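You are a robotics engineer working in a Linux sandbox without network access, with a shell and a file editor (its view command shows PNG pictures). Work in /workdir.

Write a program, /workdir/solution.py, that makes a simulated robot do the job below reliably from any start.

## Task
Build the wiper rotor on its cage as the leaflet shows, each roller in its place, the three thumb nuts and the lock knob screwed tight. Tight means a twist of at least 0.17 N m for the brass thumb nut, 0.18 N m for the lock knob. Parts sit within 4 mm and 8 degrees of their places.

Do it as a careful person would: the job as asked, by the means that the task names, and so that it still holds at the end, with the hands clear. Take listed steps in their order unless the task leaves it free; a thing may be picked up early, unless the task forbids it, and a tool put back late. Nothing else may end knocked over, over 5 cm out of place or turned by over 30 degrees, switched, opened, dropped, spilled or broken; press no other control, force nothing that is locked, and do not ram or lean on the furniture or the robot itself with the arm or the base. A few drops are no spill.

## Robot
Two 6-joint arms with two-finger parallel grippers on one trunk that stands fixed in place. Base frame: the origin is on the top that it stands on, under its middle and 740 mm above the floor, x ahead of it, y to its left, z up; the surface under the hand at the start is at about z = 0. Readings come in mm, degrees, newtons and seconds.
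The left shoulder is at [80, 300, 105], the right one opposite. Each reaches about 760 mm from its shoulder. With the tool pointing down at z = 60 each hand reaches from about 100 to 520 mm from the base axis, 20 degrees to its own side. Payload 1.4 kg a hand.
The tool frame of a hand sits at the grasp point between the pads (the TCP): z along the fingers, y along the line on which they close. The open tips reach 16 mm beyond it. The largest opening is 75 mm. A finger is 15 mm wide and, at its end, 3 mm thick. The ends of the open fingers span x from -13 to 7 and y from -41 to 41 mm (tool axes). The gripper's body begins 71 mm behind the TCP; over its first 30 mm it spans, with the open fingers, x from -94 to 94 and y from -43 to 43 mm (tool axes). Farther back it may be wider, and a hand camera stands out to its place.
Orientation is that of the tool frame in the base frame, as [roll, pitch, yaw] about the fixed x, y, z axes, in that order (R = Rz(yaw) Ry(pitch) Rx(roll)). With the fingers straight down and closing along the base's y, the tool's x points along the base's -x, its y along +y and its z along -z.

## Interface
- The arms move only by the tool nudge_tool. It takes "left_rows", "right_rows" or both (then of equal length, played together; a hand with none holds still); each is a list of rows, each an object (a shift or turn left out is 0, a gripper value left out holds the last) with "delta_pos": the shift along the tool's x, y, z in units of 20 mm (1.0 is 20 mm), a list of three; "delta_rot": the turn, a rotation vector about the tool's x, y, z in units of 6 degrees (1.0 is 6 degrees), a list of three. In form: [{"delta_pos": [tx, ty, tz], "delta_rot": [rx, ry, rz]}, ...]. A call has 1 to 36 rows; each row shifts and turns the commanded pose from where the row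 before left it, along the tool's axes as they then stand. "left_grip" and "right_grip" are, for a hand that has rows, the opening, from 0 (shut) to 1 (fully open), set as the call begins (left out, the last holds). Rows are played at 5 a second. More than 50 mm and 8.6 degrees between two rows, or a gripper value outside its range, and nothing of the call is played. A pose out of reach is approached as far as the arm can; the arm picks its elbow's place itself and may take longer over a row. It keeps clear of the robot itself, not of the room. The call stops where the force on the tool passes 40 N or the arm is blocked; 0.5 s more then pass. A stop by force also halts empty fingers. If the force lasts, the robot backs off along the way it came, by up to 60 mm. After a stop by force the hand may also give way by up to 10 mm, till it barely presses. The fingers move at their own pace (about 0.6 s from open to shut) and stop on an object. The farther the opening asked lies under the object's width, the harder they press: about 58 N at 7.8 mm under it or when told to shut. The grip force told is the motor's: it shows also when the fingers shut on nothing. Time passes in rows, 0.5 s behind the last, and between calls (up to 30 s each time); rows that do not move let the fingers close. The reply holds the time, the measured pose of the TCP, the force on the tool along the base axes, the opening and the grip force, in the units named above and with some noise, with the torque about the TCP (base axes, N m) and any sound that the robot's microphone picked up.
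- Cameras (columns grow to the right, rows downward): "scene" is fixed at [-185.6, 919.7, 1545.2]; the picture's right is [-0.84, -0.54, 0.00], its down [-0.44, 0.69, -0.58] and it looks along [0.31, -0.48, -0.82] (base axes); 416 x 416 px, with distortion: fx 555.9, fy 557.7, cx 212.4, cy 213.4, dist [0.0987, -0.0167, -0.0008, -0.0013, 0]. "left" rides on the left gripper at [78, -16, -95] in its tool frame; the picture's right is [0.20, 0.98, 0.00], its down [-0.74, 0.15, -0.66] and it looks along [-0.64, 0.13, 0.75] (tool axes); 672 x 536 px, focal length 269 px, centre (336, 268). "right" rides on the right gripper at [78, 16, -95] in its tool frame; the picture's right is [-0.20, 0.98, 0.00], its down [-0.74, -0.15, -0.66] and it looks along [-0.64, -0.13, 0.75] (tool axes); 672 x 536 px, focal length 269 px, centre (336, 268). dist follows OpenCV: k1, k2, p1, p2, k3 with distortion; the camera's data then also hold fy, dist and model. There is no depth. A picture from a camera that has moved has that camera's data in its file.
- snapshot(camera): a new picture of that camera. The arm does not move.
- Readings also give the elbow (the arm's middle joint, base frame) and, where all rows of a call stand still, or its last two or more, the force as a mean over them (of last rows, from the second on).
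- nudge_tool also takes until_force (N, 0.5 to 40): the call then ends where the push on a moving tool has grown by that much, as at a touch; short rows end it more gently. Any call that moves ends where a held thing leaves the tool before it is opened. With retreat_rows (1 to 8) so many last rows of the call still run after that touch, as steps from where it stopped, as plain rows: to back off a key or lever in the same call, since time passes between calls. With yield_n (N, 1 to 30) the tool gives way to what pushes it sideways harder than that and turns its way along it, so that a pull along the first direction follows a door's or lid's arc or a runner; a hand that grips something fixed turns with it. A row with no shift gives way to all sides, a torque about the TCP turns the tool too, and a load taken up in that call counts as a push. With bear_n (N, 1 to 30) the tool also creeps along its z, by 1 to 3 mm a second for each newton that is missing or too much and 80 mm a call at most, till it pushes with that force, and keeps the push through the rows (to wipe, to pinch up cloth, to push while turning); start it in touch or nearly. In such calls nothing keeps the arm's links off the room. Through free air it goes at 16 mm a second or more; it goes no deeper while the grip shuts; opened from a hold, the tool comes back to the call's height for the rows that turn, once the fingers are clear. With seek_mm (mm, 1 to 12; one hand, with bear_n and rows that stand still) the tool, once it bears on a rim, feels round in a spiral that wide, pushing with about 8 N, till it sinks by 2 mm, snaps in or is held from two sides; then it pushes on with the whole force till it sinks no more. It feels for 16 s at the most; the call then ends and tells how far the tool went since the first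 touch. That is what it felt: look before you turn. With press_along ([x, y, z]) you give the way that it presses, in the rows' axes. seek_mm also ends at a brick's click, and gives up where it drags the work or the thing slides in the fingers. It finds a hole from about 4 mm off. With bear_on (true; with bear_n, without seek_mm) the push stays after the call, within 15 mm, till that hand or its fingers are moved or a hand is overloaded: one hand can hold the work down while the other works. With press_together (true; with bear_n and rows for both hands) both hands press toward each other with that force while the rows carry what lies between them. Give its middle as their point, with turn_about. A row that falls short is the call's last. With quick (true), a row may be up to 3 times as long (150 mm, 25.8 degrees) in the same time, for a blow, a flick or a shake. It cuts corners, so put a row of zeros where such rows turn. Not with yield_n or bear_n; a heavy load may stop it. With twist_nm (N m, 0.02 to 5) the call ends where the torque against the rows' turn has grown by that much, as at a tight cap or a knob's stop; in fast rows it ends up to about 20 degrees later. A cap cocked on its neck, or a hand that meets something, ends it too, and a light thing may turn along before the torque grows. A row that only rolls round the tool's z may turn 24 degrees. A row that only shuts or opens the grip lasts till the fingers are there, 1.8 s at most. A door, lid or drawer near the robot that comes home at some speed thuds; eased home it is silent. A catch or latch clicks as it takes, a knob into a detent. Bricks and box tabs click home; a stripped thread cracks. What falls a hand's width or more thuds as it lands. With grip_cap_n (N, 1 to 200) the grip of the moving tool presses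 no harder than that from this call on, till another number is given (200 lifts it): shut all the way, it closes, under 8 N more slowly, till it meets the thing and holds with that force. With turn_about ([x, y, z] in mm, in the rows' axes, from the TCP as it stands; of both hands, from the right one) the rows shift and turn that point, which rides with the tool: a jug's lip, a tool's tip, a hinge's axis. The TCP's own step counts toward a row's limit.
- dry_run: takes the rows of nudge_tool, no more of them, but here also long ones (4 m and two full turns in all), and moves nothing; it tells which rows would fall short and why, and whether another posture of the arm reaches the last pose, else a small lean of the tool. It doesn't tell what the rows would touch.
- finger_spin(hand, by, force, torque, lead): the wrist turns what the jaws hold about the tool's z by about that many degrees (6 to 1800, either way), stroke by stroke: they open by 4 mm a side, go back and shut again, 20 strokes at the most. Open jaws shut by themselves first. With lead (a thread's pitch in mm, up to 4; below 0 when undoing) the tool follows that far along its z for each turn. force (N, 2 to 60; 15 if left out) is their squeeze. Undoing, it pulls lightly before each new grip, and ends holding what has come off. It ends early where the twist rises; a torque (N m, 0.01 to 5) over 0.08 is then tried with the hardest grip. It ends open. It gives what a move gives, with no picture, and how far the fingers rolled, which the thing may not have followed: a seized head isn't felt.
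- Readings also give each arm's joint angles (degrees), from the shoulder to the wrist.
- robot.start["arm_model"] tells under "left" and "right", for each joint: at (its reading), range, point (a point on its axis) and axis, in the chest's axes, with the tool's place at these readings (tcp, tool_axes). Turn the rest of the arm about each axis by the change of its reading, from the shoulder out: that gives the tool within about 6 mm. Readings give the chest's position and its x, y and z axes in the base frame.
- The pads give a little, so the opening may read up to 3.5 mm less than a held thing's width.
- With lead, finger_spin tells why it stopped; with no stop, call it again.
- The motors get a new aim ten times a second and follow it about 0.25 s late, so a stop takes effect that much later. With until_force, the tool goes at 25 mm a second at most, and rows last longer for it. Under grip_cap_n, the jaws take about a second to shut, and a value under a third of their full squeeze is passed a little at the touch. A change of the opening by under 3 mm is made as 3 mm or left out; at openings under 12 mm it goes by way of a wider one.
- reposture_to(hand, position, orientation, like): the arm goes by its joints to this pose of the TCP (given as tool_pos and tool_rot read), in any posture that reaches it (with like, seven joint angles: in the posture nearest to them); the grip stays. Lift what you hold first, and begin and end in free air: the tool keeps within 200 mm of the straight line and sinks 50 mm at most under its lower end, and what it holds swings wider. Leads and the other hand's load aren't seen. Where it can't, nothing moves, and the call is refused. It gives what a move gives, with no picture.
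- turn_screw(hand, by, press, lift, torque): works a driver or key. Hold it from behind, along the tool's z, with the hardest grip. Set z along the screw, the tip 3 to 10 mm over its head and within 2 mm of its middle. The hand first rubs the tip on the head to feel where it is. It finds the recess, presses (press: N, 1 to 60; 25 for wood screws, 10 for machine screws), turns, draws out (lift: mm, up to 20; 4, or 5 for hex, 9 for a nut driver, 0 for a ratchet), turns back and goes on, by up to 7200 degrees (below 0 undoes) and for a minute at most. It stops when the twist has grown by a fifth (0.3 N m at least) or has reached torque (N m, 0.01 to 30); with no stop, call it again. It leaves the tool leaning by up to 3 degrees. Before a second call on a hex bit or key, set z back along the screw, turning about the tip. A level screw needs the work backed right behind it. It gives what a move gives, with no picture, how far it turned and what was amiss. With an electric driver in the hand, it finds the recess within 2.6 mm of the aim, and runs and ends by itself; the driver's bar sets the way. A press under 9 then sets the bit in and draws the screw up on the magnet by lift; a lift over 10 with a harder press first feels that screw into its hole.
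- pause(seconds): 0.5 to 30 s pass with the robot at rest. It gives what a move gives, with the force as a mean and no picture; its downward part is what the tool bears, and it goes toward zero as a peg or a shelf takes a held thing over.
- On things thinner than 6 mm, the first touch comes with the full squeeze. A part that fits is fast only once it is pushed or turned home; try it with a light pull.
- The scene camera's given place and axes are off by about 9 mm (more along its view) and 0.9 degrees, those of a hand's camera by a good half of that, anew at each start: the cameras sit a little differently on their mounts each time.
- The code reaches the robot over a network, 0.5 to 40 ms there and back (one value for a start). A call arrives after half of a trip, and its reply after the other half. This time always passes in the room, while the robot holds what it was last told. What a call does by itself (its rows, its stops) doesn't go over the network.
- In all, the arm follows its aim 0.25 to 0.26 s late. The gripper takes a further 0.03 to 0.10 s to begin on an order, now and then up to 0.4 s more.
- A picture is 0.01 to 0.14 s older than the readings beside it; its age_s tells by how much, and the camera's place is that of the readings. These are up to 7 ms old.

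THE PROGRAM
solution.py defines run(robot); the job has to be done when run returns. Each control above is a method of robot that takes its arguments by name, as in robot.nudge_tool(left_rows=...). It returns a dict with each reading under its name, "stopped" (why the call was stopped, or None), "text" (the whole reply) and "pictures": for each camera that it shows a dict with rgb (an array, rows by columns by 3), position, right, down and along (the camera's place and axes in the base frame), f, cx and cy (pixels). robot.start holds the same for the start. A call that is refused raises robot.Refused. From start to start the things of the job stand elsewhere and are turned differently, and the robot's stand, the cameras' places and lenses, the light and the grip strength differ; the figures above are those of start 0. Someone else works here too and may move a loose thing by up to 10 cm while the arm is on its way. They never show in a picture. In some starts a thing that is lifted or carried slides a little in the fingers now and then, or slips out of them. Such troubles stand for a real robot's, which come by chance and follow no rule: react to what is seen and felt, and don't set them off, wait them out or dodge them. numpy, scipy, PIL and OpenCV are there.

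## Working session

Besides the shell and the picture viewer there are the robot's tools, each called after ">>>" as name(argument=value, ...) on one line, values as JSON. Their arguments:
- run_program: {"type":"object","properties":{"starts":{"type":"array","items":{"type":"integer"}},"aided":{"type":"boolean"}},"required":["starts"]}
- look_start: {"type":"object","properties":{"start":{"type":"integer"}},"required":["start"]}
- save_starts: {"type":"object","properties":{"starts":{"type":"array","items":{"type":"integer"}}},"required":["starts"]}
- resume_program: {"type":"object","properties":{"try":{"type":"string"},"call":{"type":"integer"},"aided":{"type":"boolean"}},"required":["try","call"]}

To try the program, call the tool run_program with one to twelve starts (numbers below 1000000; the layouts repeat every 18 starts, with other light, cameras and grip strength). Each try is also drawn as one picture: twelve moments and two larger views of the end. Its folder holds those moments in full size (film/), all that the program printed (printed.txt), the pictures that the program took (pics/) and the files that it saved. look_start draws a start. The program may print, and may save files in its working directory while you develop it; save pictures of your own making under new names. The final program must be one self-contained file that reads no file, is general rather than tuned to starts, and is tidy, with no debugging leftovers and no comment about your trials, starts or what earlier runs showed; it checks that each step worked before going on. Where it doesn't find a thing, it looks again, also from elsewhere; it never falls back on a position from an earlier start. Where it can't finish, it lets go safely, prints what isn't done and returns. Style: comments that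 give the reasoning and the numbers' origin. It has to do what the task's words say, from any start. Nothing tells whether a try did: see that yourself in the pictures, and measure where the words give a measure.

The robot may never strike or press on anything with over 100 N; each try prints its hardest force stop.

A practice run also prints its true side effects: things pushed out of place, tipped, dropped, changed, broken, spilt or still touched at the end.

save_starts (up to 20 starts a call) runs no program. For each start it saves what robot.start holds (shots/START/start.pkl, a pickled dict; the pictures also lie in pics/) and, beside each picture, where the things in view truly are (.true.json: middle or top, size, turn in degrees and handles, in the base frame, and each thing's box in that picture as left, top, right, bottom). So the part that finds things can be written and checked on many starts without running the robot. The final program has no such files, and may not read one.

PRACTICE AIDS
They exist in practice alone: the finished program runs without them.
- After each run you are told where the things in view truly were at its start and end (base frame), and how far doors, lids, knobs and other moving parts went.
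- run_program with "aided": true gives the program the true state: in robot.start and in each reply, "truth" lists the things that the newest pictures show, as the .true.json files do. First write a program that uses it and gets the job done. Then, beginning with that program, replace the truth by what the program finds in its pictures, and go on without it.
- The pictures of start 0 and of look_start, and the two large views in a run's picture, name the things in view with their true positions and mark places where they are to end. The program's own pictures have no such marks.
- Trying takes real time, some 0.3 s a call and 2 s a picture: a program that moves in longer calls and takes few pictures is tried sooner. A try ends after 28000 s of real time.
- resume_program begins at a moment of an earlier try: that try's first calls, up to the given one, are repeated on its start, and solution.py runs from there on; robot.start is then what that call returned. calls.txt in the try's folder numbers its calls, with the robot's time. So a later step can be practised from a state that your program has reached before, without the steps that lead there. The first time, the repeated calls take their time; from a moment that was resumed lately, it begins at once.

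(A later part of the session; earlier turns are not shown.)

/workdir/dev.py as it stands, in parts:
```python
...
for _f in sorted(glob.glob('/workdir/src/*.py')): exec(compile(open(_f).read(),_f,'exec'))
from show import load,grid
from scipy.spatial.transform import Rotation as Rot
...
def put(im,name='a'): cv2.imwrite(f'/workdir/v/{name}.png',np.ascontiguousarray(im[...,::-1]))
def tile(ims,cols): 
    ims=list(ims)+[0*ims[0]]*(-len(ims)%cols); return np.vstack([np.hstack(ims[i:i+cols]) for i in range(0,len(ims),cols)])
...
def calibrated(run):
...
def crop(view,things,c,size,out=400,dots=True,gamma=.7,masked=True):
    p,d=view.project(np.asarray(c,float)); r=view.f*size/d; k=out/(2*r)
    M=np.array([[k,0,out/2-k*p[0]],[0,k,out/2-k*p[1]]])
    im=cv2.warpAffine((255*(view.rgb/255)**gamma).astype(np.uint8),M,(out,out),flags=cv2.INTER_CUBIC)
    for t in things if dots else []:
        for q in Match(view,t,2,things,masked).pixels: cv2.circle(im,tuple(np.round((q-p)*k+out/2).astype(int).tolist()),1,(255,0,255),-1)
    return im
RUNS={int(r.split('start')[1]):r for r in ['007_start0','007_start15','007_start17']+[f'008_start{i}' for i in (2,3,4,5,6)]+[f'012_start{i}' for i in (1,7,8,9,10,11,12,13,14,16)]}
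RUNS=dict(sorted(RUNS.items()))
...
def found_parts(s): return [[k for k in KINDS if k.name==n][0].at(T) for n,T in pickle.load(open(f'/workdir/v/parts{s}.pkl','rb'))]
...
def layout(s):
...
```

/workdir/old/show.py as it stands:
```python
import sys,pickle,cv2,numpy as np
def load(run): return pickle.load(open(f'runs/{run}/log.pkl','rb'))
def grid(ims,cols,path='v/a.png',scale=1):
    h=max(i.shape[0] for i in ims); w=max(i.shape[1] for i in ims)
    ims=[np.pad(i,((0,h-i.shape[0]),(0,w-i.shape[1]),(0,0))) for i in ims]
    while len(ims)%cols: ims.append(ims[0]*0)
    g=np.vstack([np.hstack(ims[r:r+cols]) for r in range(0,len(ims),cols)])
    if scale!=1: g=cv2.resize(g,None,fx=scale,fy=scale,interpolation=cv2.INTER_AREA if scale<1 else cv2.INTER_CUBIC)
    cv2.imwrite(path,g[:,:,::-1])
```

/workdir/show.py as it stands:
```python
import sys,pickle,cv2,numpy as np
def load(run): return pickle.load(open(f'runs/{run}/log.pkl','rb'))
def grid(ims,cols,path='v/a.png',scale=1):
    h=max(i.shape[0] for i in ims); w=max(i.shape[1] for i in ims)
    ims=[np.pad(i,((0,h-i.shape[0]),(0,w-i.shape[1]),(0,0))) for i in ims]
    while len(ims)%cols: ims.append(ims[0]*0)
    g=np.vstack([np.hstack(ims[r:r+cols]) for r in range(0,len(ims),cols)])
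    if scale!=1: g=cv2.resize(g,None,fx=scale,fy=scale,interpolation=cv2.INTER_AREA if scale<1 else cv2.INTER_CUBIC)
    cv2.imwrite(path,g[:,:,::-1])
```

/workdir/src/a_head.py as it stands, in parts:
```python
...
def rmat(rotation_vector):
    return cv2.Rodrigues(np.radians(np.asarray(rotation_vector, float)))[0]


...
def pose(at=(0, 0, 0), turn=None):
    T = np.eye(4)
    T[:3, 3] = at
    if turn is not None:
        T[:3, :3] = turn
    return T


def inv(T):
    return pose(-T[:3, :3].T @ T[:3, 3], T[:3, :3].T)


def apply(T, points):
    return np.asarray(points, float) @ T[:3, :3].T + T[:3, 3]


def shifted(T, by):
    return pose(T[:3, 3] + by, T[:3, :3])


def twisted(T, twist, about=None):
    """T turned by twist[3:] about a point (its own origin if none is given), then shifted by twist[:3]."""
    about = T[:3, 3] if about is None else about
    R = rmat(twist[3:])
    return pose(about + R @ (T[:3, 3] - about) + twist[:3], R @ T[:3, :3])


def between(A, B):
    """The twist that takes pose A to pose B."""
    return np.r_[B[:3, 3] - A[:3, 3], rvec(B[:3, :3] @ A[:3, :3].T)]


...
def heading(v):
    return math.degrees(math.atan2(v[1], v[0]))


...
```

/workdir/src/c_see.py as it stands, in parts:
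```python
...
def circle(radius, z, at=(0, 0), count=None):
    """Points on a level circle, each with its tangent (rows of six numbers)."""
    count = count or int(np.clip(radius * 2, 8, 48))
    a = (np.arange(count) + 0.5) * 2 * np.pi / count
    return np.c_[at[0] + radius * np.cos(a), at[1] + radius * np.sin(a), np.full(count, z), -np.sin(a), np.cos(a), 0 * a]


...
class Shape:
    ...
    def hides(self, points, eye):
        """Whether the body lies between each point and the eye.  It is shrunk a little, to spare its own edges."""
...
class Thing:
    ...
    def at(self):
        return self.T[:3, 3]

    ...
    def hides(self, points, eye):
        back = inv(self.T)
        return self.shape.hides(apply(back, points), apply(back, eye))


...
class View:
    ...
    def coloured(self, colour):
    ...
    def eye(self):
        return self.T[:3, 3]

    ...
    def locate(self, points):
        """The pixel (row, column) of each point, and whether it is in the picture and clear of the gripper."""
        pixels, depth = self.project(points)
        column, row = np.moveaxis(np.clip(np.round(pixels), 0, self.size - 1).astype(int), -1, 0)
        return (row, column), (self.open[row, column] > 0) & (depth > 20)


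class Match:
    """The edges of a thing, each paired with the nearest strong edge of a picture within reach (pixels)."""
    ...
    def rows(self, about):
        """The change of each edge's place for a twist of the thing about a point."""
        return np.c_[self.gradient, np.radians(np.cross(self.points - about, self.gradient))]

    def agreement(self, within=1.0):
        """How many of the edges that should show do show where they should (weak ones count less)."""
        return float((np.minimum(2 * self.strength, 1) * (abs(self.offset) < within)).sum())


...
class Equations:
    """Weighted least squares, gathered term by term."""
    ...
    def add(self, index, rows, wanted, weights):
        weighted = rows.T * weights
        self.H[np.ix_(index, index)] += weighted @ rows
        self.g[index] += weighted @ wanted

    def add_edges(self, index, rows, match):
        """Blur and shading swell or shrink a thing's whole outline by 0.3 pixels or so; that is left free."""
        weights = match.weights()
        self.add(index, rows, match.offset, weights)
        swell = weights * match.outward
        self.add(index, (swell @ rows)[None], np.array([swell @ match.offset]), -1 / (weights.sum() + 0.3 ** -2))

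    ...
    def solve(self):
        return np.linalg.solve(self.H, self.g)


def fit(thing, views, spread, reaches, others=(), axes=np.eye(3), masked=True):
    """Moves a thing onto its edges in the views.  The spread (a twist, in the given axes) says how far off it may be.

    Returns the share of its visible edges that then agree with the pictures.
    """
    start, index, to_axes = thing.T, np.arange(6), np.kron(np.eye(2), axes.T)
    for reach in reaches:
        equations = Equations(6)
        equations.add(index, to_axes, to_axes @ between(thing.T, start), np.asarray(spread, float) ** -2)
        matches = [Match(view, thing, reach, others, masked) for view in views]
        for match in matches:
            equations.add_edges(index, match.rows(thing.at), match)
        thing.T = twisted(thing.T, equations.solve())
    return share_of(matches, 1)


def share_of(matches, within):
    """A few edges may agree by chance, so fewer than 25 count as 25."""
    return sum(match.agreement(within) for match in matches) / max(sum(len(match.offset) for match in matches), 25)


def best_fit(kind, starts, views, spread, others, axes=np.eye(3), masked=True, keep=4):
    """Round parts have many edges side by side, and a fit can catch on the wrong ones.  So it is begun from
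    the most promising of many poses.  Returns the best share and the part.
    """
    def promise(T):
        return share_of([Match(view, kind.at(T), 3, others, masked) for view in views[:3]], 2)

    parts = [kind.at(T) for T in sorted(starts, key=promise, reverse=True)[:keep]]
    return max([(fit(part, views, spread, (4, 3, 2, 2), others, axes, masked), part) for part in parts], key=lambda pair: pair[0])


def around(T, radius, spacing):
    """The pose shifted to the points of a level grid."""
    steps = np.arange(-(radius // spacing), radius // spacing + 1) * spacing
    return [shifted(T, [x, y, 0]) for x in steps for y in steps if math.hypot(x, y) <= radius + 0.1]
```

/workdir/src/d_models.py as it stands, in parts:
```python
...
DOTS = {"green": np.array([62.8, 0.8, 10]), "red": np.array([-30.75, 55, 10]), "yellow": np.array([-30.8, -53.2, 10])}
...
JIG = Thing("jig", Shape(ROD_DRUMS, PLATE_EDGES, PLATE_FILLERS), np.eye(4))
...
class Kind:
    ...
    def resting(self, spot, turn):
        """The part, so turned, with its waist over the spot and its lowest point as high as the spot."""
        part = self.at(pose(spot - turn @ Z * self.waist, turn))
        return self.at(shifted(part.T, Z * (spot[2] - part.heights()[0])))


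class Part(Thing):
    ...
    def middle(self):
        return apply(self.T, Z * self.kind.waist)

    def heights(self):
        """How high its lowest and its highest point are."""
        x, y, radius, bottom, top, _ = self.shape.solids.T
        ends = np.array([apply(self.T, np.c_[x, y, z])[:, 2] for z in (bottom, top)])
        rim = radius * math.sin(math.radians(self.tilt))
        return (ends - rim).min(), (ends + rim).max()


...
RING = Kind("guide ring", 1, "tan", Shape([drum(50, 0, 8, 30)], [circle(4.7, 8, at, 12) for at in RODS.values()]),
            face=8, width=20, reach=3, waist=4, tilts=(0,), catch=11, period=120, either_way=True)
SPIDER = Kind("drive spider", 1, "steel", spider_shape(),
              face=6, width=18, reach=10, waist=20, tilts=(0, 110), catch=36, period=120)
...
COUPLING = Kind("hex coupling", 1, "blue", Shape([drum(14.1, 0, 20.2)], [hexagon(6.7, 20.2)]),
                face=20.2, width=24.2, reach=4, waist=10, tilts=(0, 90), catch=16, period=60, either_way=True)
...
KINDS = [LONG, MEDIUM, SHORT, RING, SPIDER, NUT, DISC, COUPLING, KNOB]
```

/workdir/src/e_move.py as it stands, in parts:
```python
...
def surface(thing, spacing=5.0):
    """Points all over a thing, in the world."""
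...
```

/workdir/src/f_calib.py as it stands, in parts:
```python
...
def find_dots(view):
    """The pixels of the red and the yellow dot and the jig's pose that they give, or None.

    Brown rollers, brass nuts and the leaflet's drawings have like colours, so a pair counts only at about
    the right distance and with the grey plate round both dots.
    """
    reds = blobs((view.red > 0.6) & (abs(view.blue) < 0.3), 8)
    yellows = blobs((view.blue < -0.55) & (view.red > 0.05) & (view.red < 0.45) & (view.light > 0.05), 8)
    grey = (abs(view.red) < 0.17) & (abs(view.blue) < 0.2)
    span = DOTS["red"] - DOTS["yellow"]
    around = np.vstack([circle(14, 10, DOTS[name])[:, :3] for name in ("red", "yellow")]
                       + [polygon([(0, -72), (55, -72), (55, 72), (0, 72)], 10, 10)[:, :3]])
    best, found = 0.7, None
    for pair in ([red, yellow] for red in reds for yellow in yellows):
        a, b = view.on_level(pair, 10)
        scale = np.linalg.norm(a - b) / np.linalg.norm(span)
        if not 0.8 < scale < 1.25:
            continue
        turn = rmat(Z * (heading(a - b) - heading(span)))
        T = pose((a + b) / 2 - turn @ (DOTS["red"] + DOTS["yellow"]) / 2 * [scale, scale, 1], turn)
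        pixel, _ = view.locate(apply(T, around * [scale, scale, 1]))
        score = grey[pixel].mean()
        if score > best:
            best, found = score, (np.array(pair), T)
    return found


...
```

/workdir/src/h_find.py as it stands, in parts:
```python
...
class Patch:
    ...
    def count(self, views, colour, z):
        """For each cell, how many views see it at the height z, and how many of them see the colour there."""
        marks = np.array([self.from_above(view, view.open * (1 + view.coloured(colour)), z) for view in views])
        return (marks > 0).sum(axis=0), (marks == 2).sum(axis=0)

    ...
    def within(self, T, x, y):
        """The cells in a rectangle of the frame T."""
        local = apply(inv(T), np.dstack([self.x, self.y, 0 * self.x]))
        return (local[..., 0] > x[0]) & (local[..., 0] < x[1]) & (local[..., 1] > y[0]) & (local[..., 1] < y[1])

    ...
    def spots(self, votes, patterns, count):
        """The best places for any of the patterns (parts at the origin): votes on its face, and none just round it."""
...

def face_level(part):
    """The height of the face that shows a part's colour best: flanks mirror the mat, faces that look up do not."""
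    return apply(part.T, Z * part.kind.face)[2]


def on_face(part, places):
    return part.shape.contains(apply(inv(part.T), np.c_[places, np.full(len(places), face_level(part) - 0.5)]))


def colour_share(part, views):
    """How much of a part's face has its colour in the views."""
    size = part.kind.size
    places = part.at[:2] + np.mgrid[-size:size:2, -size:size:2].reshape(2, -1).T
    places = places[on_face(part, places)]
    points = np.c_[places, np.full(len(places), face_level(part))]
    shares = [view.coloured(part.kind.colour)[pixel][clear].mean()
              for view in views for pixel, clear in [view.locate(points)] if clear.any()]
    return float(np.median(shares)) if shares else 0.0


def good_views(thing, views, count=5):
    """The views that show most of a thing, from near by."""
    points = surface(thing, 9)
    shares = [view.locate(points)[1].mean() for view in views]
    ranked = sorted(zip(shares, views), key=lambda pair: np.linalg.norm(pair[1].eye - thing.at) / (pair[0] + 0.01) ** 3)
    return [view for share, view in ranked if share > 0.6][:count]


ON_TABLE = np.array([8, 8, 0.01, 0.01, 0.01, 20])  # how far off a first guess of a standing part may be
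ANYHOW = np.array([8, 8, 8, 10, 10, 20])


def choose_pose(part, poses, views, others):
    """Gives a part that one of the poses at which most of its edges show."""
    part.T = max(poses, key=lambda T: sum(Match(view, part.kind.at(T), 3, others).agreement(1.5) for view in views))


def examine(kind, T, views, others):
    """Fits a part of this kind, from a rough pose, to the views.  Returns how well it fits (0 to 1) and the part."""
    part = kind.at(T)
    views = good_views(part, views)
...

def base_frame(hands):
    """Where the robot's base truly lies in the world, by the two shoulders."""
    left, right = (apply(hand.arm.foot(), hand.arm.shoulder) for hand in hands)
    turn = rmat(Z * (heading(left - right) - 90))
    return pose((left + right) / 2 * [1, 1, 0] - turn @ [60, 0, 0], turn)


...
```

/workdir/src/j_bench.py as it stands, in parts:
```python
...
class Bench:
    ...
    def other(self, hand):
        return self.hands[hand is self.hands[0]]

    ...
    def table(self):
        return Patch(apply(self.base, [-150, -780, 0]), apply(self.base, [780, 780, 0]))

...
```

```bash
cd /workdir && sed -n '235,282p' runs/019_start3/printed.txt | grep -v "^ *\[\]\|^ *\[(" | cut -c1-150; sed -n '288,336p' runs/019_start3/printed.txt | grep -v "^ *\[\]\|^ *\[(" | cut -c1-130 | awk 'NR<5 || NR>14'; sed -n '418,470p' runs/019_start3/printed.txt | grep -v "^ *\[\]\|^ *\[(" | cut -c1-130 | awk 'NR<5 || NR>14'; grep -n "TORQUES" runs/019_start3/solution.py | head
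```

```text
[450 994s] stroke 0 2114 162.8 gap 20.2 tz -0.04 [ 0.03  0.13 -0.04] [-0.6 -0.8 -1.9] STOP
      stopped in row 4 (right hand): the torque grew by the amount asked; the commanded pose is now the measured one | []
[453 996s] stroke 1 2115 162.8 gap 20.2 tz -0.07 [ 0.08  0.01 -0.06] [-1.9 -1.7 -0.1] STOP
      stopped in row 4 (right hand): the torque grew by the amount asked; the commanded pose is now the measured one | []
[456 999s] stroke 7 2122 162.8 gap 20.4 tz -0.02 [ 0.01  0.19 -0.03] [1.7 0.1 1.4] STOP
      stopped in row 5 (right hand): the torque grew by the amount asked; the commanded pose is now the measured one | []
[459 1002s] stroke 7 2129 162.8 gap 20.4 tz -0.09 [ 0.    0.05 -0.08] [-2.2 -1.   0.4] STOP
      stopped in row 5 (right hand): the torque grew by the amount asked; the commanded pose is now the measured one | []
[462 1006s] stroke 38 2167 162.8 gap 20.1 tz 0.24 [-0.07 -0.05  0.24] [3.  1.3 1. ] 
[464 1011s] stroke 27 2193 162.8 gap 0.0 tz 0.02 [-0.02 -0.02  0.02] [0.6 0.2 0. ] STOP
      stopped in row 6 (right hand): the held thing left the tool; the commanded pose is now the measured one | []
[467 1015s] stroke 38 2231 162.8 gap 20.4 tz 0.34 [-0.01  0.08  0.33] [2.5 0.1 0.6] 
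[469 1020s] stroke 38 2270 162.8 gap 20.4 tz 0.27 [-0.03 -0.04  0.27] [-0.1  0.   0.9] 
[471 1024s] stroke 38 2308 162.8 gap 20.4 tz 0.21 [-0.06 -0.01  0.2 ] [ 2.4  1.4 -0.2] 
[473 1029s] stroke 38 2346 162.8 gap 20.4 tz 0.24 [-0.09 -0.07  0.24] [1.4 1.5 1.6] 
[475 1033s] stroke 38 2384 162.8 gap 20.2 tz 0.34 [-0.08  0.01  0.33] [1.9 0.3 1.7] 
[477 1038s] stroke 38 2422 162.8 gap 20.2 tz 0.25 [-0.11  0.06  0.24] [2.1 1.8 1.6] 
[479 1042s] stroke 38 2461 162.8 gap 20.2 tz 0.29 [-0.09 -0.11  0.3 ] [-1.8 -1.6  1.9] 
[481 1047s] stroke 38 2499 162.8 gap 20.2 tz 0.17 [0.   0.01 0.16] [2.1 2.2 0.5] 
[483 1051s] stroke 38 2537 162.8 gap 20.2 tz 0.3 [-0.03 -0.03  0.29] [1.9 0.8 0.7] 
[485 1056s] stroke 38 2576 162.8 gap 20.2 tz 0.21 [-0.04 -0.08  0.21] [-0.3  0.3  0.2] 
[487 1060s] stroke 38 2614 162.8 gap 20.2 tz 0.14 [-0.02 -0.13  0.14] [1.1 1.4 0.3] 
[489 1065s] stroke 38 2652 162.8 gap 20.2 tz 0.21 [0.08 0.   0.2 ] [ 1.5 -0.1  0.8] 
[491 1069s] stroke 38 2691 162.8 gap 20.2 tz 0.18 [-0.05 -0.16  0.18] [-0.4 -1.4 -0.2] 
[493 1074s] stroke 38 2729 162.8 gap 20.2 tz 0.14 [-0.12 -0.21  0.14] [0.5 0.7 0.1] 
[495 1078s] stroke 39 2768 162.8 gap 20.2 tz 0.15 [ 0.03 -0.1   0.14] [1.  0.3 1.4] 
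[497 1083s] stroke 39 2807 162.8 gap 20.2 tz 0.23 [-0.07  0.15  0.22] [2.6 0.8 1.2] 
[499 1087s] stroke 39 2845 162.8 gap 20.2 tz 0.19 [-0.06 -0.14  0.19] [-0.1 -1.1  0.3] 
[501 1092s] stroke 39 2884 162.8 gap 20.2 tz 0.24 [-0.04  0.14  0.23] [3.2 1.6 1.1] 
[503 1096s] stroke 39 2923 162.8 gap 20.2 tz 0.18 [ 0.09 -0.09  0.18] [ 0.2  0.1 -0.1] 
[505 1101s] stroke 38 2961 162.8 gap 20.2 tz 0.19 [0.04 0.   0.19] [ 0.3 -0.8  0.2] 
[507 1105s] stroke 38 2999 162.8 gap 20.2 tz 0.11 [-0.01 -0.15  0.11] [0.2 0.5 0.3] 
[509 1110s] stroke 38 3038 162.8 gap 20.2 tz 0.26 [0.   0.09 0.24] [3.  0.6 1. ] 
[511 1114s] stroke 38 3076 162.8 gap 20.2 tz 0.15 [-0.03 -0.06  0.15] [-0.5 -0.1  0.7] 
[513 1118s] stroke 39 3115 162.8 gap 20.2 tz 0.12 [ 0.05 -0.03  0.11] [ 1.5 -0.4  0.2] 
[515 1123s] stroke 38 3153 162.8 gap 20.4 tz 0.15 [-0.04 -0.22  0.15] [-0.7 -1.5  4.2] 
[517 1128s] stroke 38 3191 162.8 gap 20.4 tz 0.21 [-0.02 -0.04  0.2 ] [1.6 1.  1.7] 
[519 1132s] stroke 38 3230 162.8 gap 20.4 tz 0.27 [-0.04  0.05  0.26] [2.3 1.4 0.9] 
[521 1137s] stroke 39 3268 162.8 gap 20.4 tz 0.2 [ 0.06 -0.06  0.19] [1.2 0.2 0.6] 
[523 1139s] MARK screwed
[523 1139s] STEP the thumb nut on the red rod
[523 1139s] way left -0.21 30.0
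[539 1178s] seen 0.89 -0.19 0.89
[539 1178s] MARK the thumb nut on the red rod
[539 1178s] stroke left -104 28 42.0
[543 1194s] stroke 132 132 167.94 gap 20.6 tz 0.04 [0.   0.   0.04] [ 0.1  0.2 -0.4] 
[565 1287s] stroke 132 1579 163.92 gap 20.2 tz 0.03 [-0.08  0.07  0.03] [-0.9 -0.3 -0.2] 
[567 1295s] stroke 131 1710 163.55 gap 20.7 tz 0.02 [0.   0.19 0.01] [-1.3 -0.6 -0.8] 
[569 1304s] stroke 132 1842 163.19 gap 20.4 tz 0.0 [0.02 0.05 0.01] [ 1.1 -1.5  0.8] 
[571 1312s] stroke 132 1974 162.82 gap 20.6 tz 0.02 [-0.1   0.04  0.  ] [-3.1  0.4  0.3] 
[573 1321s] stroke 132 2106 162.8 gap 20.7 tz 0.06 [0.03 0.07 0.05] [-0.2  1.6 -0.5] 
[575 1328s] stroke 43 2149 162.8 gap 20.2 tz -0.06 [-0.01  0.01 -0.06] [-1.2  1.5 -0.2] STOP
      stopped in row 8 (left hand): the torque grew by the amount asked; the commanded pose is now the measured one | []
[578 1332s] stroke 2 2151 162.8 gap 20.4 tz 0.01 [0.1  0.05 0.01] [ 0.3  1.3 -0.4] STOP
      stopped in row 4 (left hand): the torque grew by the amount asked; the commanded pose is now the measured one | []
[581 1334s] stroke 13 2164 162.8 gap 20.2 tz -0.01 [ 0.   -0.03 -0.01] [-0.7  0.9 -0.4] STOP
      stopped in row 5 (left hand): the torque grew by the amount asked; the commanded pose is now the measured one | []
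[584 1338s] stroke 15 2179 162.8 gap 20.2 tz -0.05 [ 0.04 -0.04 -0.04] [-0.4  1.6  0.6] STOP
      stopped in row 5 (left hand): the torque grew by the amount asked; the commanded pose is now the measured one | []
[587 1342s] stroke 26 2205 162.8 gap 20.2 tz -0.02 [ 0.1  -0.07 -0.02] [-0.8  0.9  0.1] STOP
      stopped in row 6 (left hand): the torque grew by the amount asked; the commanded pose is now the measured one | []
[590 1346s] stroke 30 2235 162.8 gap 20.2 tz -0.04 [ 0.13 -0.05 -0.04] [-1.2  0.6  0. ] STOP
      stopped in row 8 (left hand): the torque grew by the amount asked; the commanded pose is now the measured one | []
[593 1354s] stroke 129 2364 162.8 gap 20.6 tz 0.14 [0.11 0.12 0.13] [-0.6  1.2  1.4] 
[595 1365s] stroke 129 2493 162.8 gap 20.6 tz 0.59 [-0.01 -0.19  0.56] [-3.6 -0.1 -0.5] 
[597 1375s] stroke 129 2622 162.8 gap 20.6 tz 0.38 [0.14 0.16 0.37] [-0.2  0.3  0.2] 
[599 1386s] stroke 130 2752 162.8 gap 20.4 tz 0.39 [0.04 0.12 0.37] [-2.3 -1.   0.1] 
[601 1397s] stroke 129 2881 162.8 gap 20.2 tz 0.38 [-0.06 -0.25  0.35] [-3.7  0.   0.2] 
[603 1407s] stroke 130 3011 162.8 gap 20.2 tz 0.5 [-0.03 -0.17  0.49] [-2.3 -0.9 -0.8] 
[605 1418s] stroke 130 3141 162.8 gap 20.2 tz 0.34 [-0.03 -0.03  0.32] [-2.5 -0.4 -0.4] 
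[607 1428s] stroke 130 3270 162.8 gap 20.2 tz 0.35 [0.05 0.08 0.35] [0.3 0.7 0.1] 
[609 1432s] MARK screwed
[609 1432s] STEP the thumb nut on the yellow rod
[609 1432s] way right 1.09 30.0
[741 1824s] seen 0.89 1.86 0.62
[741 1824s] MARK the lock knob on the shaft
[741 1824s] stroke left -100 20 55.0
[745 1838s] stroke 119 119 224.03 gap 28.6 tz 0.03 [0.14 0.03 0.02] [-1.4  0.2  0.6] 
[767 1927s] stroke 119 1433 220.38 gap 28.7 tz 0.06 [0.02 0.09 0.04] [-1.8  1.5  0.6] 
[769 1935s] stroke 119 1552 220.05 gap 28.7 tz 0.03 [-0.12  0.16  0.02] [-1.7  1.1  0.4] 
[771 1943s] stroke 119 1671 219.72 gap 28.7 tz 0.07 [0.15 0.19 0.06] [-1.   0.5 -0.1] 
[773 1951s] stroke 120 1791 219.38 gap 28.7 tz 0.05 [-0.19  0.06  0.04] [-1.8  1.9  1. ] 
[775 1959s] stroke 119 1910 219.05 gap 28.7 tz 0.06 [-0.1   0.3   0.06] [-0.7  0.   1.1] 
[777 1968s] stroke 119 2029 218.72 gap 28.7 tz 0.06 [-0.21  0.09  0.06] [-0.9  1.5 -1.4] 
[779 1976s] stroke 119 2148 218.6 gap 28.7 tz 0.11 [-0.18  0.18  0.1 ] [-1.6  0.8 -0.2] 
[781 1985s] stroke 83 2231 218.6 gap 28.7 tz -0.09 [ 0.22 -0.06 -0.09] [ 0.9 -0.8  0.3] STOP
      stopped in row 14 (left hand): the torque grew by the amount asked; the commanded pose is now the measured one | []
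[784 1990s] stroke 4 2234 218.6 gap 28.2 tz -0.07 [-0.04 -0.07 -0.06] [ 0.3  1.6 -0.5] STOP
      stopped in row 5 (left hand): the torque grew by the amount asked; the commanded pose is now the measured one | []
[787 1993s] stroke 5 2239 218.6 gap 28.6 tz -0.14 [ 0.12 -0.02 -0.14] [0.6 0.9 0.1] STOP
      stopped in row 5 (left hand): the torque grew by the amount asked; the commanded pose is now the measured one | []
[790 1995s] stroke 3 2242 218.6 gap 28.7 tz -0.11 [ 0.09 -0.05 -0.11] [1.1 1.2 0.3] STOP
      stopped in row 4 (left hand): the torque grew by the amount asked; the commanded pose is now the measured one | []
[793 1999s] stroke 22 2264 218.6 gap 28.7 tz -0.05 [-0.02 -0.1  -0.05] [-0.2  0.6 -0.2] STOP
      stopped in row 6 (left hand): the torque grew by the amount asked; the commanded pose is now the measured one | []
[796 2003s] stroke 7 2271 218.6 gap 28.7 tz -0.12 [ 0.18 -0.04 -0.12] [0.2 1.3 0.9] STOP
      stopped in row 5 (left hand): the torque grew by the amount asked; the commanded pose is now the measured one | []
[799 2007s] stroke 28 2299 218.6 gap 28.7 tz -0.11 [ 0.03 -0.03 -0.1 ] [-0.2  2.   0.5] STOP
      stopped in row 7 (left hand): the torque grew by the amount asked; the commanded pose is now the measured one | []
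[802 2015s] stroke 116 2416 218.6 gap 27.9 tz 0.33 [0.08 0.15 0.3 ] [-1.8  1.4  0.7] 
[804 2025s] stroke 95 2511 218.6 gap 0.0 tz -0.04 [-0.03  0.02 -0.01] [0.9 0.7 0.7] STOP
      stopped in row 15 (left hand): the held thing left the tool; the commanded pose is now the measured one | []
[807 2028s] MARK screwed
wall 3661 cpu 131 {'nudge_tool': 3382, 'snapshot': 150}
----------------------------------------------------------------------------------------------------------------------------------
1793:        why = hand.play(arc(high, low), 0, twist_nm=TORQUES[stops])
1800:            if stops == len(TORQUES) or "crack" in hand.reply["text"]:
1857:TORQUES=[0.3,0.3,0.3,0.3,0.5,0.5,0.8,1.2]
```

View /workdir/runs/019_start3/film.png

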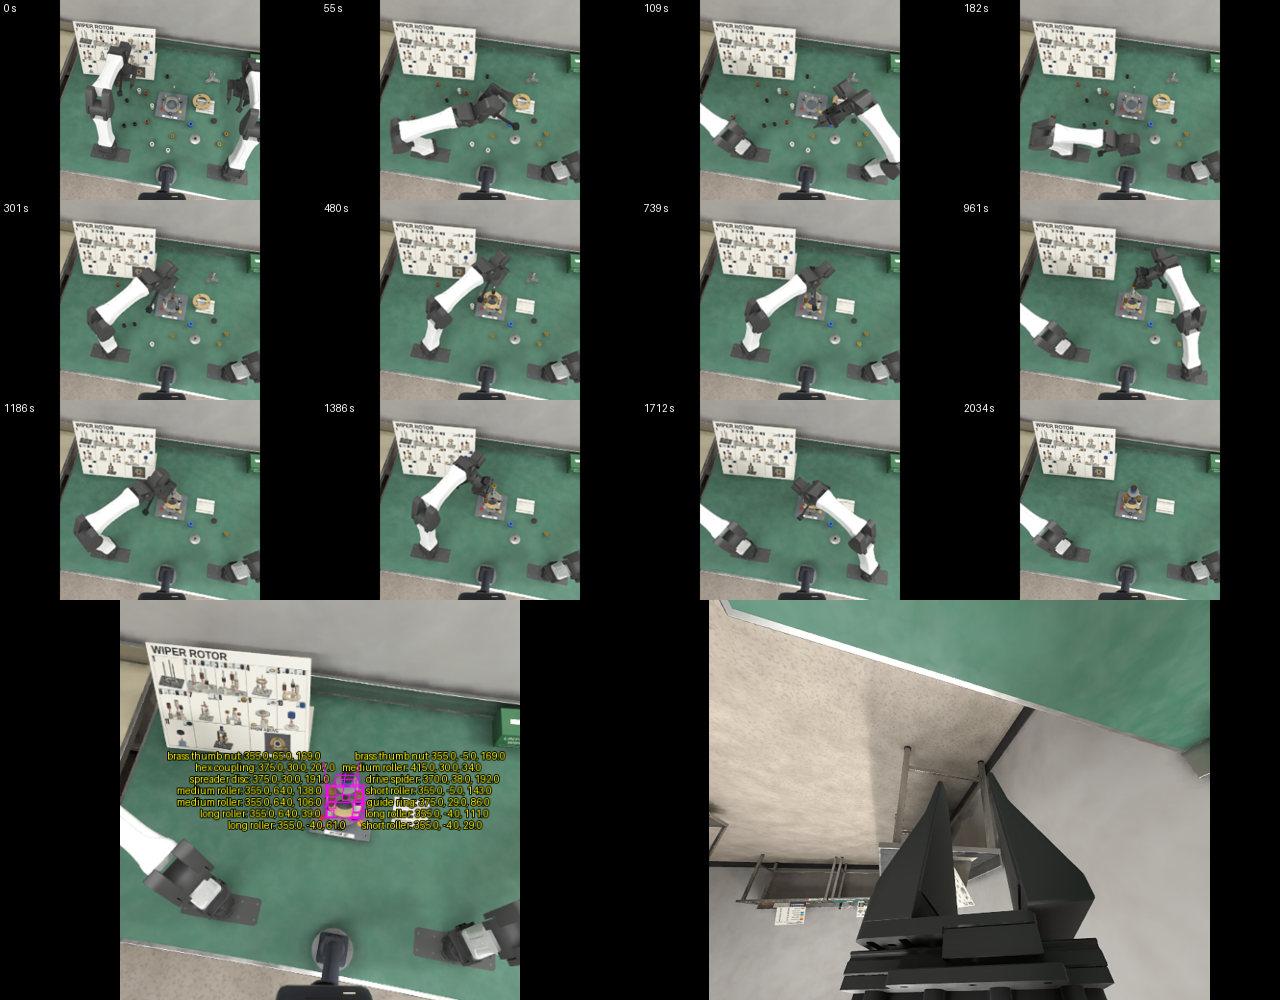

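```bash
cd /workdir && export OMP_NUM_THREADS=1 && cat > t1.py <<'E'
exec(open('dev.py').read())
for s in (0,3,5,9,13):
    A,V=calibrated(RUNS[s]); views=V['left']+V['right']; P=found_parts(s); out={}
    for p in P:
        if p.kind in (RING,): continue
        q=p.kind.at(p.T.copy()); vs=good_views(q,views,10)
        sh=fit(q,vs,[3,3,3,.01,.01,5],(3,2,2,2),[JIG]+[o for o in P if o is not p])
        out.setdefault(p.kind.name[:6],[]).append(round(q.at[2],1))
    print(s,{k:[float(x) for x in v] for k,v in out.items()},np.median(sum(out.values(),[])))
E
python3 t1.py
```

```text
0 {'long r': [0.4, 0.6, 0.5, 0.5], 'hex co': [0.5], 'short ': [0.3, 0.9, 0.1, 0.7], 'medium': [0.3, 0.8, 0.5, 0.7], 'thumb ': [0.3, 0.1, 0.4], 'drive ': [0.5], 'spread': [1.1], 'lock k': [1.0]} 0.5
3 {'medium': [0.4, 0.6, -0.1, -0.2], 'long r': [0.6, 0.3, 0.2, 0.3], 'hex co': [0.6], 'thumb ': [0.2, 0.3, 0.1], 'short ': [0.3, 0.4, -0.1, -0.1], 'lock k': [1.0], 'drive ': [0.8], 'spread': [1.4]} 0.3
5 {'long r': [0.3, 0.7, 0.3, 0.1], 'medium': [0.6, 0.7, 0.6, 0.7], 'hex co': [0.3], 'lock k': [0.8], 'spread': [1.0], 'short ': [0.6, 0.5, 0.6, 0.6], 'drive ': [1.2], 'thumb ': [0.9, 0.4, 0.3]} 0.6
9 {'long r': [0.6, 0.6, 0.5, 1.1], 'thumb ': [0.6, 0.6, 0.4], 'hex co': [0.5], 'medium': [1.0, 0.3, 0.6, 0.5], 'short ': [0.8, 0.3, 1.1, 0.6], 'drive ': [0.2], 'lock k': [1.1], 'spread': [1.4]} 0.6
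13 {'long r': [0.4, 0.9, 0.3, 0.3], 'short ': [0.4, 0.4, 0.3, 1.0], 'hex co': [0.4], 'medium': [0.1, 0.5, 0.1, 0.5], 'thumb ': [0.4, 0.3, 0.0], 'drive ': [0.7], 'lock k': [0.6], 'spread': [1.0]} 0.4
```

```bash
cd /workdir && export OMP_NUM_THREADS=1 && python3 - <<'E'
import re
def sub(f,a,b,cnt=1):
    s=open(f).read(); assert a in s,(f,a); open(f,'w').write(s.replace(a,b) if cnt==0 else s.replace(a,b,cnt))
s=open('src/c_see.py').read()
i=s.index('def fit(thing, views')
s=s[:i]+'''def share_of(matches, within):
    """The share of the edges that agree with the pictures.  A few may do so by chance, so fewer than 25 count as 25."""
    return sum(match.agreement(within) for match in matches) / max(sum(len(match.offset) for match in matches), 25)


def fit(part, starts, views, spread, others, axes=np.eye(3), masked=True, reaches=(4, 3, 2, 2)):
    """Fits a part to its edges in the views.  Returns the share of them that then agree, and the part as fitted.

    The spread (a twist, in the given axes) says how far it may be from where it is thought to be.  Round parts
    have many edges side by side, and a fit can catch on the wrong ones; so it is begun from the four most
    promising of the poses in "starts".
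    """
    index, to_axes = np.arange(6), np.kron(np.eye(2), axes.T)

    def promise(T):
        return share_of([Match(view, part.kind.at(T), 3, others, masked) for view in views[:3]], 2)

    def refined(T):
        for reach in reaches:
            equations = Equations(6)
            equations.add(index, to_axes, to_axes @ between(T, part.T), np.asarray(spread, float) ** -2)
            matches = [Match(view, part.kind.at(T), reach, others, masked) for view in views]
            for match in matches:
                equations.add_edges(index, match.rows(T[:3, 3]), match)
            T = twisted(T, equations.solve())
        return share_of(matches, 1), part.kind.at(T)

    return max(map(refined, sorted(starts, key=promise, reverse=True)[:4]), key=lambda pair: pair[0])


def grid(radius, spacing):
    """The points of a square grid that lie within a circle."""
    steps = np.arange(-(radius // spacing), radius // spacing + 1) * spacing
    return [(a, b) for a in steps for b in steps if math.hypot(a, b) <= radius + 0.1]


def around(T, radius, spacing):
    return [shifted(T, [x, y, 0]) for x, y in grid(radius, spacing)]


'''
open('src/c_see.py','w').write(s)
sub('src/f_calib.py','    around = np.vstack([circle(14','    plate = np.vstack([circle(14')
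sub('src/f_calib.py','''for name in ("red", "yellow")]
                       + [polygon''','''for name in ("red", "yellow")]
                      + [polygon''')
sub('src/f_calib.py','apply(T, around * [scale','apply(T, plate * [scale')
sub('src/f_calib.py','    span = DOTS["red"] - DOTS["yellow"]','    apart = DOTS["red"] - DOTS["yellow"]')
sub('src/f_calib.py','np.linalg.norm(span)','np.linalg.norm(apart)')
sub('src/f_calib.py','heading(span)','heading(apart)')

s=open('src/h_find.py').read()
i=s.index('def face_level'); j=s.index('def base_frame')
s=s[:i]+'''def face_level(part):
    """The height at which a part's colour shows best: flanks mirror the mat, faces that look up do not."""
    if part.upright:
        return max(apply(part.T, Z * part.kind.face)[2], part.middle[2])
    low, high = part.heights()
    return low + min(0.75 * (high - low), 25)


def on_face(part, places):
    """Which of the places the part covers, as seen from straight above."""
    return part.hides(np.c_[places, np.full(len(places), -20.0)], part.middle + Z * 1e5)


def colour_share(part, views):
    """How much of a part's face has its colour in the views."""
    places = part.middle[:2] + grid(part.kind.size, 2)
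    places = places[on_face(part, places)]
    points = np.c_[places, np.full(len(places), face_level(part))]
    shares = [view.coloured(part.kind.colour)[pixel][clear].mean()
              for view in views for pixel, clear in [view.locate(points)] if clear.any()]
    return float(np.median(shares)) if shares else 0.0


def likeness(share, part, views):
    """How like the part the pictures look, from 0 to 1: by the share of its edges that show, and by its colour."""
    return share * (0.4 + 0.6 * colour_share(part, views))


def good_views(thing, views, count=5):
    """The views that show most of a thing, from near by."""
    points = surface(thing, 9)
    shares = [view.locate(points)[1].mean() for view in views]
    ranked = sorted(zip(shares, views), key=lambda pair: np.linalg.norm(pair[1].eye - thing.at) / (pair[0] + 0.01) ** 3)
    return [view for share, view in ranked if share > 0.6][:count]


ON_TABLE = np.array([8, 8, 0.5, 0.01, 0.01, 20])  # how far off a first guess of a part on the table may be
ANYHOW = np.array([8, 8, 8, 10, 10, 20])


def on_plate(at):
    return -80 < at[0] < 75 and abs(at[1]) < 85


def examine(part, views, others):
    """Fits a part, from a rough pose, to the views.  Returns its likeness and the part as fitted."""
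    kind, views = part.kind, good_views(part, views)
    if len(views) < 2:
        return 0.0, part
    # The ring often leans on its stand, and what has fallen onto the jig may lean on the cage.
    leaning = kind is RING or on_plate(part.middle)
    spread = ANYHOW if leaning else ON_TABLE
    share, part = fit(part, around(part.T, 6, 3), views, spread, others, reaches=(10, 8, 6, 5, 4, 3, 2) if kind is RING else (4, 3, 2, 2))
    if kind in (RING, COUPLING):
        share, part = fit(part, [part.T @ pose(turn=rmat(Z * by)) for by in range(0, kind.period, 5)], views, spread, others)
    return likeness(share, part, views), part


def candidates(kind, tilt, views, patch, others):
    """Parts of a kind that may rest on the patch with this tilt, each with its likeness."""
    whole_turn = 180 if kind.either_way else 360
    turns = range(0, whole_turn, 15) if tilt % 180 else range(0, 120, 10) if kind is SPIDER else [0]
    patterns = [kind.resting(Z * 7 * (kind is RING), rmat(Z * turn) @ rmat(-Y * tilt)) for turn in turns]
    level = face_level(patterns[0])
    plate = patch.within(np.eye(4), (-80, 75), (-85, 85))
    seen, hits = np.where(plate, patch.count(views, kind.colour, level + 10), patch.count(views, kind.colour, level))
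    votes = hits / np.maximum(seen, min(2, len(views)))
    parts = [kind.at(T) for T in patch.spots(votes, patterns, kind.count + 4)]
    return [examine(kind.at(shifted(part.T, Z * 10 * on_plate(part.middle))), views, others) for part in parts]


def overlap(a, b):
    return np.linalg.norm((a.middle - b.middle)[:2]) < 0.6 * (min(a.kind.radius, 28) + min(b.kind.radius, 28))


def find_parts(wanted, views, patch, known, fallen=False):
    """Finds as many as it can of the wanted parts (a list of kinds); the best fit wins where two lie at one place."""
    scored = [pair for kind in KINDS if kind in wanted for tilt in (kind.tilts if fallen else [0])
              for pair in candidates(kind, tilt, views, patch, [JIG] + known)]
    found = []
    for score, part in sorted(scored, key=lambda pair: -pair[0]):
        missing = wanted.count(part.kind) > sum(other.kind is part.kind for other in found)
        if score > 0.55 and missing and not any(overlap(part, other) for other in found + known):
            part.score = score
            found.append(part)
    return found


'''+s[j:]
open('src/h_find.py','w').write(s)
E
cat > t1.py <<'E'
exec(open('dev.py').read())
for s in map(int,sys.argv[1:]):
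    A,V=calibrated(RUNS[s]); views=V['left']+V['right']; b=layout(s); old=b.loose; b.loose=[]; t=time.time()
    P=find_parts(b.missing(),views,b.table(),[]); 
    d=[min(np.linalg.norm((p.at-o.at)[:2]) for o in old if o.kind is p.kind) for p in P]
    print(s,len(P),len(old),'max diff %.1f'%max(d),'scores',np.sort([p.score for p in P])[:5],[p.kind.name for p in P][-3:],'%.0fs'%(time.time()-t),flush=True)
E
(python3 t1.py 0 1 2 3 4 5 6 7 8 > v/o1.txt 2>&1 &) ; python3 t1.py 9 10 11 12 13 14 15 16 17; sleep 15; cat v/o1.txt
```

```text
Traceback (most recent call last):
  File "/workdir/t1.py", line 4, in <module>
    P=find_parts(b.missing(),views,b.table(),[]);
  File "/workdir/src/h_find.py", line 144, in find_parts
    for pair in candidates(kind, tilt, views, patch, [JIG] + known)]
                ~~~~~~~~~~^^^^^^^^^^^^^^^^^^^^^^^^^^^^^^^^^^^^^^^^^
  File "/workdir/src/h_find.py", line 134, in candidates
    return [examine(kind.at(shifted(part.T, Z * 10 * on_plate(part.middle))), views, others) for part in parts]
            ~~~~~~~^^^^^^^^^^^^^^^^^^^^^^^^^^^^^^^^^^^^^^^^^^^^^^^^^^^^^^^^^^^^^^^^^^^^^^^^^
  File "/workdir/src/h_find.py", line 118, in examine
    share, part = fit(part, around(part.T, 6, 3), views, spread, others, reaches=(10, 8, 6, 5, 4, 3, 2) if kind is RING else (4, 3, 2, 2))
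                            ~~~~~~^^^^^^^^^^^^^^
  File "/workdir/src/c_see.py", line 304, in around
    return [shifted(T, [x, y, 0]) for x, y in grid(radius, spacing)]
                                              ~~~~^^^^^^^^^^^^^^^^^
  File "/workdir/show.py", line 4, in grid
    h=max(i.shape[0] for i in ims); w=max(i.shape[1] for i in ims)
                              ^^^
TypeError: 'int' object is not iterableTraceback (most recent call last):
  File "/workdir/t1.py", line 4, in <module>
    P=find_parts(b.missing(),views,b.table(),[]);
  File "/workdir/src/h_find.py", line 144, in find_parts
    for pair in candidates(kind, tilt, views, patch, [JIG] + known)]
                ~~~~~~~~~~^^^^^^^^^^^^^^^^^^^^^^^^^^^^^^^^^^^^^^^^^
  File "/workdir/src/h_find.py", line 134, in candidates
    return [examine(kind.at(shifted(part.T, Z * 10 * on_plate(part.middle))), views, others) for part in parts]
            ~~~~~~~^^^^^^^^^^^^^^^^^^^^^^^^^^^^^^^^^^^^^^^^^^^^^^^^^^^^^^^^^^^^^^^^^^^^^^^^^
  File "/workdir/src/h_find.py", line 118, in examine
    share, part = fit(part, around(part.T, 6, 3), views, spread, others, reaches=(10, 8, 6, 5, 4, 3, 2) if kind is RING else (4, 3, 2, 2))
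                            ~~~~~~^^^^^^^^^^^^^^
  File "/workdir/src/c_see.py", line 304, in around
    return [shifted(T, [x, y, 0]) for x, y in grid(radius, spacing)]
                                              ~~~~^^^^^^^^^^^^^^^^^
  File "/workdir/show.py", line 4, in grid
    h=max(i.shape[0] for i in ims); w=max(i.shape[1] for i in ims)
                              ^^^
TypeError: 'int' object is not iterable
```

```bash
cd /workdir && export OMP_NUM_THREADS=1 && sed -i 's/^from show import load,grid/from show import load/' dev.py
(python3 t1.py 0 1 2 3 4 5 6 7 8 > v/o1.txt 2>&1 &) ; python3 t1.py 9 10 11 12 13 14 15 16 17; sleep 15; cat v/o1.txt
```

```text
9 19 20 max diff 0.6 scores [0.83 0.87 0.9  0.9  0.92] ['short roller', 'spreader disc', 'short roller'] 8s
10 19 20 max diff 0.4 scores [0.84 0.85 0.89 0.9  0.9 ] ['guide ring', 'spreader disc', 'lock knob'] 7s
11 19 20 max diff 0.5 scores [0.89 0.9  0.9  0.92 0.92] ['long roller', 'medium roller', 'medium roller'] 8s
12 20 20 max diff 0.8 scores [0.71 0.72 0.84 0.84 0.88] ['short roller', 'drive spider', 'lock knob'] 8s
13 19 20 max diff 0.4 scores [0.86 0.87 0.87 0.9  0.9 ] ['lock knob', 'thumb nut', 'spreader disc'] 7s
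14 20 20 max diff 0.5 scores [0.83 0.89 0.9  0.91 0.91] ['short roller', 'spreader disc', 'drive spider'] 7s
15 18 20 max diff 0.8 scores [0.84 0.85 0.87 0.89 0.9 ] ['thumb nut', 'medium roller', 'short roller'] 6s
16 19 20 max diff 0.7 scores [0.9  0.9  0.9  0.9  0.91] ['spreader disc', 'thumb nut', 'short roller'] 10s
17 19 20 max diff 0.8 scores [0.8  0.81 0.83 0.86 0.88] ['long roller', 'short roller', 'medium roller'] 7s
0 19 20 max diff 0.4 scores [0.87 0.87 0.89 0.9  0.91] ['guide ring', 'spreader disc', 'lock knob'] 9s
1 20 20 max diff 4.2 scores [0.56 0.89 0.89 0.9  0.92] ['short roller', 'spreader disc', 'drive spider'] 7s
2 19 20 max diff 0.6 scores [0.82 0.9  0.91 0.92 0.92] ['spreader disc', 'short roller', 'thumb nut'] 8s
3 19 20 max diff 0.8 scores [0.87 0.9  0.9  0.9  0.91] ['thumb nut', 'thumb nut', 'spreader disc'] 9s
4 19 20 max diff 0.4 scores [0.89 0.89 0.9  0.92 0.93] ['spreader disc', 'lock knob', 'short roller'] 9s
5 20 20 max diff 4.4 scores [0.57 0.86 0.91 0.92 0.92] ['thumb nut', 'thumb nut', 'drive spider'] 8s
6 19 20 max diff 0.6 scores [0.87 0.88 0.9  0.91 0.92] ['thumb nut', 'thumb nut', 'short roller'] 7s
7 19 20 max diff 0.6 scores [0.6  0.77 0.82 0.84 0.9 ] ['spreader disc', 'short roller', 'lock knob'] 8s
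8 20 20 max diff 1.9 scores [0.7  0.88 0.88 0.88 0.89] ['short roller', 'long roller', 'drive spider'] 10s
```

```bash
cd /workdir && export OMP_NUM_THREADS=1 && cat > t2.py <<'E'
exec(open('dev.py').read())
for s in map(int,sys.argv[1:]):
    A,V=calibrated(RUNS[s]); views=V['left']+V['right']; b=layout(s); old=[p for p in b.loose if p.kind is SPIDER][0]
    C=candidates(SPIDER,0,views,b.table(),[JIG]); sc,p=min(C,key=lambda c:np.linalg.norm(c[1].at-old.at))
    print(s,round(sc,2),between(old.T,p.T),colour_share(p,good_views(p,views)),examine(old,views,[JIG])[0],face_level(p))
E
python3 t2.py 9 10 1 5
```

```text
9 0.39 [-4.8   9.25  0.54 -0.    0.   -3.38] 0.6642011834319527 0.6081466442187391 20.544768328153598
10 0.29 [-9.81 10.27  0.27 -0.    0.   -2.37] 0.7388724035608308 0.7088723196189262 20.273789292305246
1 0.56 [-0.1   4.19 -0.44  0.    0.    4.18] 0.8189910979228486 0.8137488222567776 19.561410096162195
5 0.57 [-2.32  3.79 -0.04 -0.    0.    2.93] 0.8275862068965517 0.8121427867622116 19.9625644573711
```

```bash
cd /workdir && export OMP_NUM_THREADS=1 && sed -i 's/return max(apply(part.T, Z \* part.kind.face)\[2\], part.middle\[2\])/return part.middle[2] + part.kind.face - part.kind.waist/' src/h_find.py
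(python3 t1.py 0 1 2 3 4 5 6 7 8 > v/o1.txt 2>&1 &) ; python3 t1.py 9 10 11 12 13 14 15 16 17; sleep 15; cat v/o1.txt
```

```text
9 20 20 max diff 0.6 scores [0.83 0.87 0.89 0.9  0.9 ] ['drive spider', 'spreader disc', 'short roller'] 10s
10 20 20 max diff 0.6 scores [0.84 0.84 0.85 0.89 0.9 ] ['spreader disc', 'lock knob', 'drive spider'] 8s
11 20 20 max diff 0.5 scores [0.89 0.9  0.9  0.92 0.92] ['long roller', 'medium roller', 'medium roller'] 7s
12 20 20 max diff 0.8 scores [0.71 0.82 0.84 0.84 0.88] ['short roller', 'drive spider', 'lock knob'] 11s
13 20 20 max diff 0.6 scores [0.86 0.87 0.87 0.88 0.9 ] ['lock knob', 'thumb nut', 'spreader disc'] 7s
14 20 20 max diff 0.5 scores [0.89 0.9  0.9  0.91 0.91] ['short roller', 'drive spider', 'spreader disc'] 8s
15 19 20 max diff 0.8 scores [0.82 0.84 0.85 0.87 0.89] ['medium roller', 'short roller', 'drive spider'] 7s
16 20 20 max diff 0.7 scores [0.9  0.9  0.9  0.9  0.91] ['spreader disc', 'thumb nut', 'short roller'] 8s
17 20 20 max diff 0.8 scores [0.8  0.81 0.83 0.86 0.88] ['long roller', 'short roller', 'medium roller'] 6s
0 20 20 max diff 0.4 scores [0.87 0.87 0.89 0.9  0.91] ['guide ring', 'spreader disc', 'lock knob'] 11s
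1 20 20 max diff 0.3 scores [0.89 0.89 0.9  0.92 0.92] ['medium roller', 'short roller', 'spreader disc'] 10s
2 20 20 max diff 0.6 scores [0.82 0.9  0.91 0.91 0.92] ['spreader disc', 'short roller', 'thumb nut'] 9s
3 20 20 max diff 0.8 scores [0.87 0.9  0.9  0.9  0.91] ['thumb nut', 'thumb nut', 'spreader disc'] 7s
4 20 20 max diff 0.4 scores [0.89 0.89 0.9  0.91 0.92] ['spreader disc', 'lock knob', 'short roller'] 10s
5 20 20 max diff 1.0 scores [0.85 0.86 0.91 0.92 0.92] ['thumb nut', 'thumb nut', 'drive spider'] 9s
6 20 20 max diff 0.6 scores [0.87 0.88 0.9  0.9  0.91] ['thumb nut', 'thumb nut', 'short roller'] 7s
7 20 20 max diff 0.6 scores [0.6  0.77 0.82 0.84 0.85] ['spreader disc', 'short roller', 'lock knob'] 8s
8 20 20 max diff 0.5 scores [0.88 0.88 0.88 0.89 0.91] ['short roller', 'short roller', 'long roller'] 7s
```

```bash
cd /workdir && export OMP_NUM_THREADS=1 && cat > t2.py <<'E'
exec(open('dev.py').read())
ims=[]
for s in (15,7):
    A,V=calibrated(RUNS[s]); views=V['left']+V['right']; b=layout(s)
    R=sorted([(examine(p,views,[JIG])[0],i) for i,p in enumerate(b.loose)])[:2]
    for sc,i in R:
        p=b.loose[i]; g=good_views(p,views); print(s,p.kind.name,round(sc,2),apply(inv(b.base),p.at),len(g),colour_share(p,g))
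    p=b.loose[R[0][1]]; g=good_views(p,views); ims+=[crop(v,[p],p.middle,45,220) for v in (g*5)[:5]]
put(tile(ims,5))
E
python3 t2.py
```

```text
15 long roller 0.0 [ 11.49 446.63  -0.  ] 1 1.0
15 drive spider 0.84 [ 371.32 -134.31    0.  ] 5 1.0
7 lock knob 0.6 [  59.9  -452.23    0.  ] 5 0.8870056497175142
7 short roller 0.78 [ 237.45 -222.58    0.  ] 5 1.0
```

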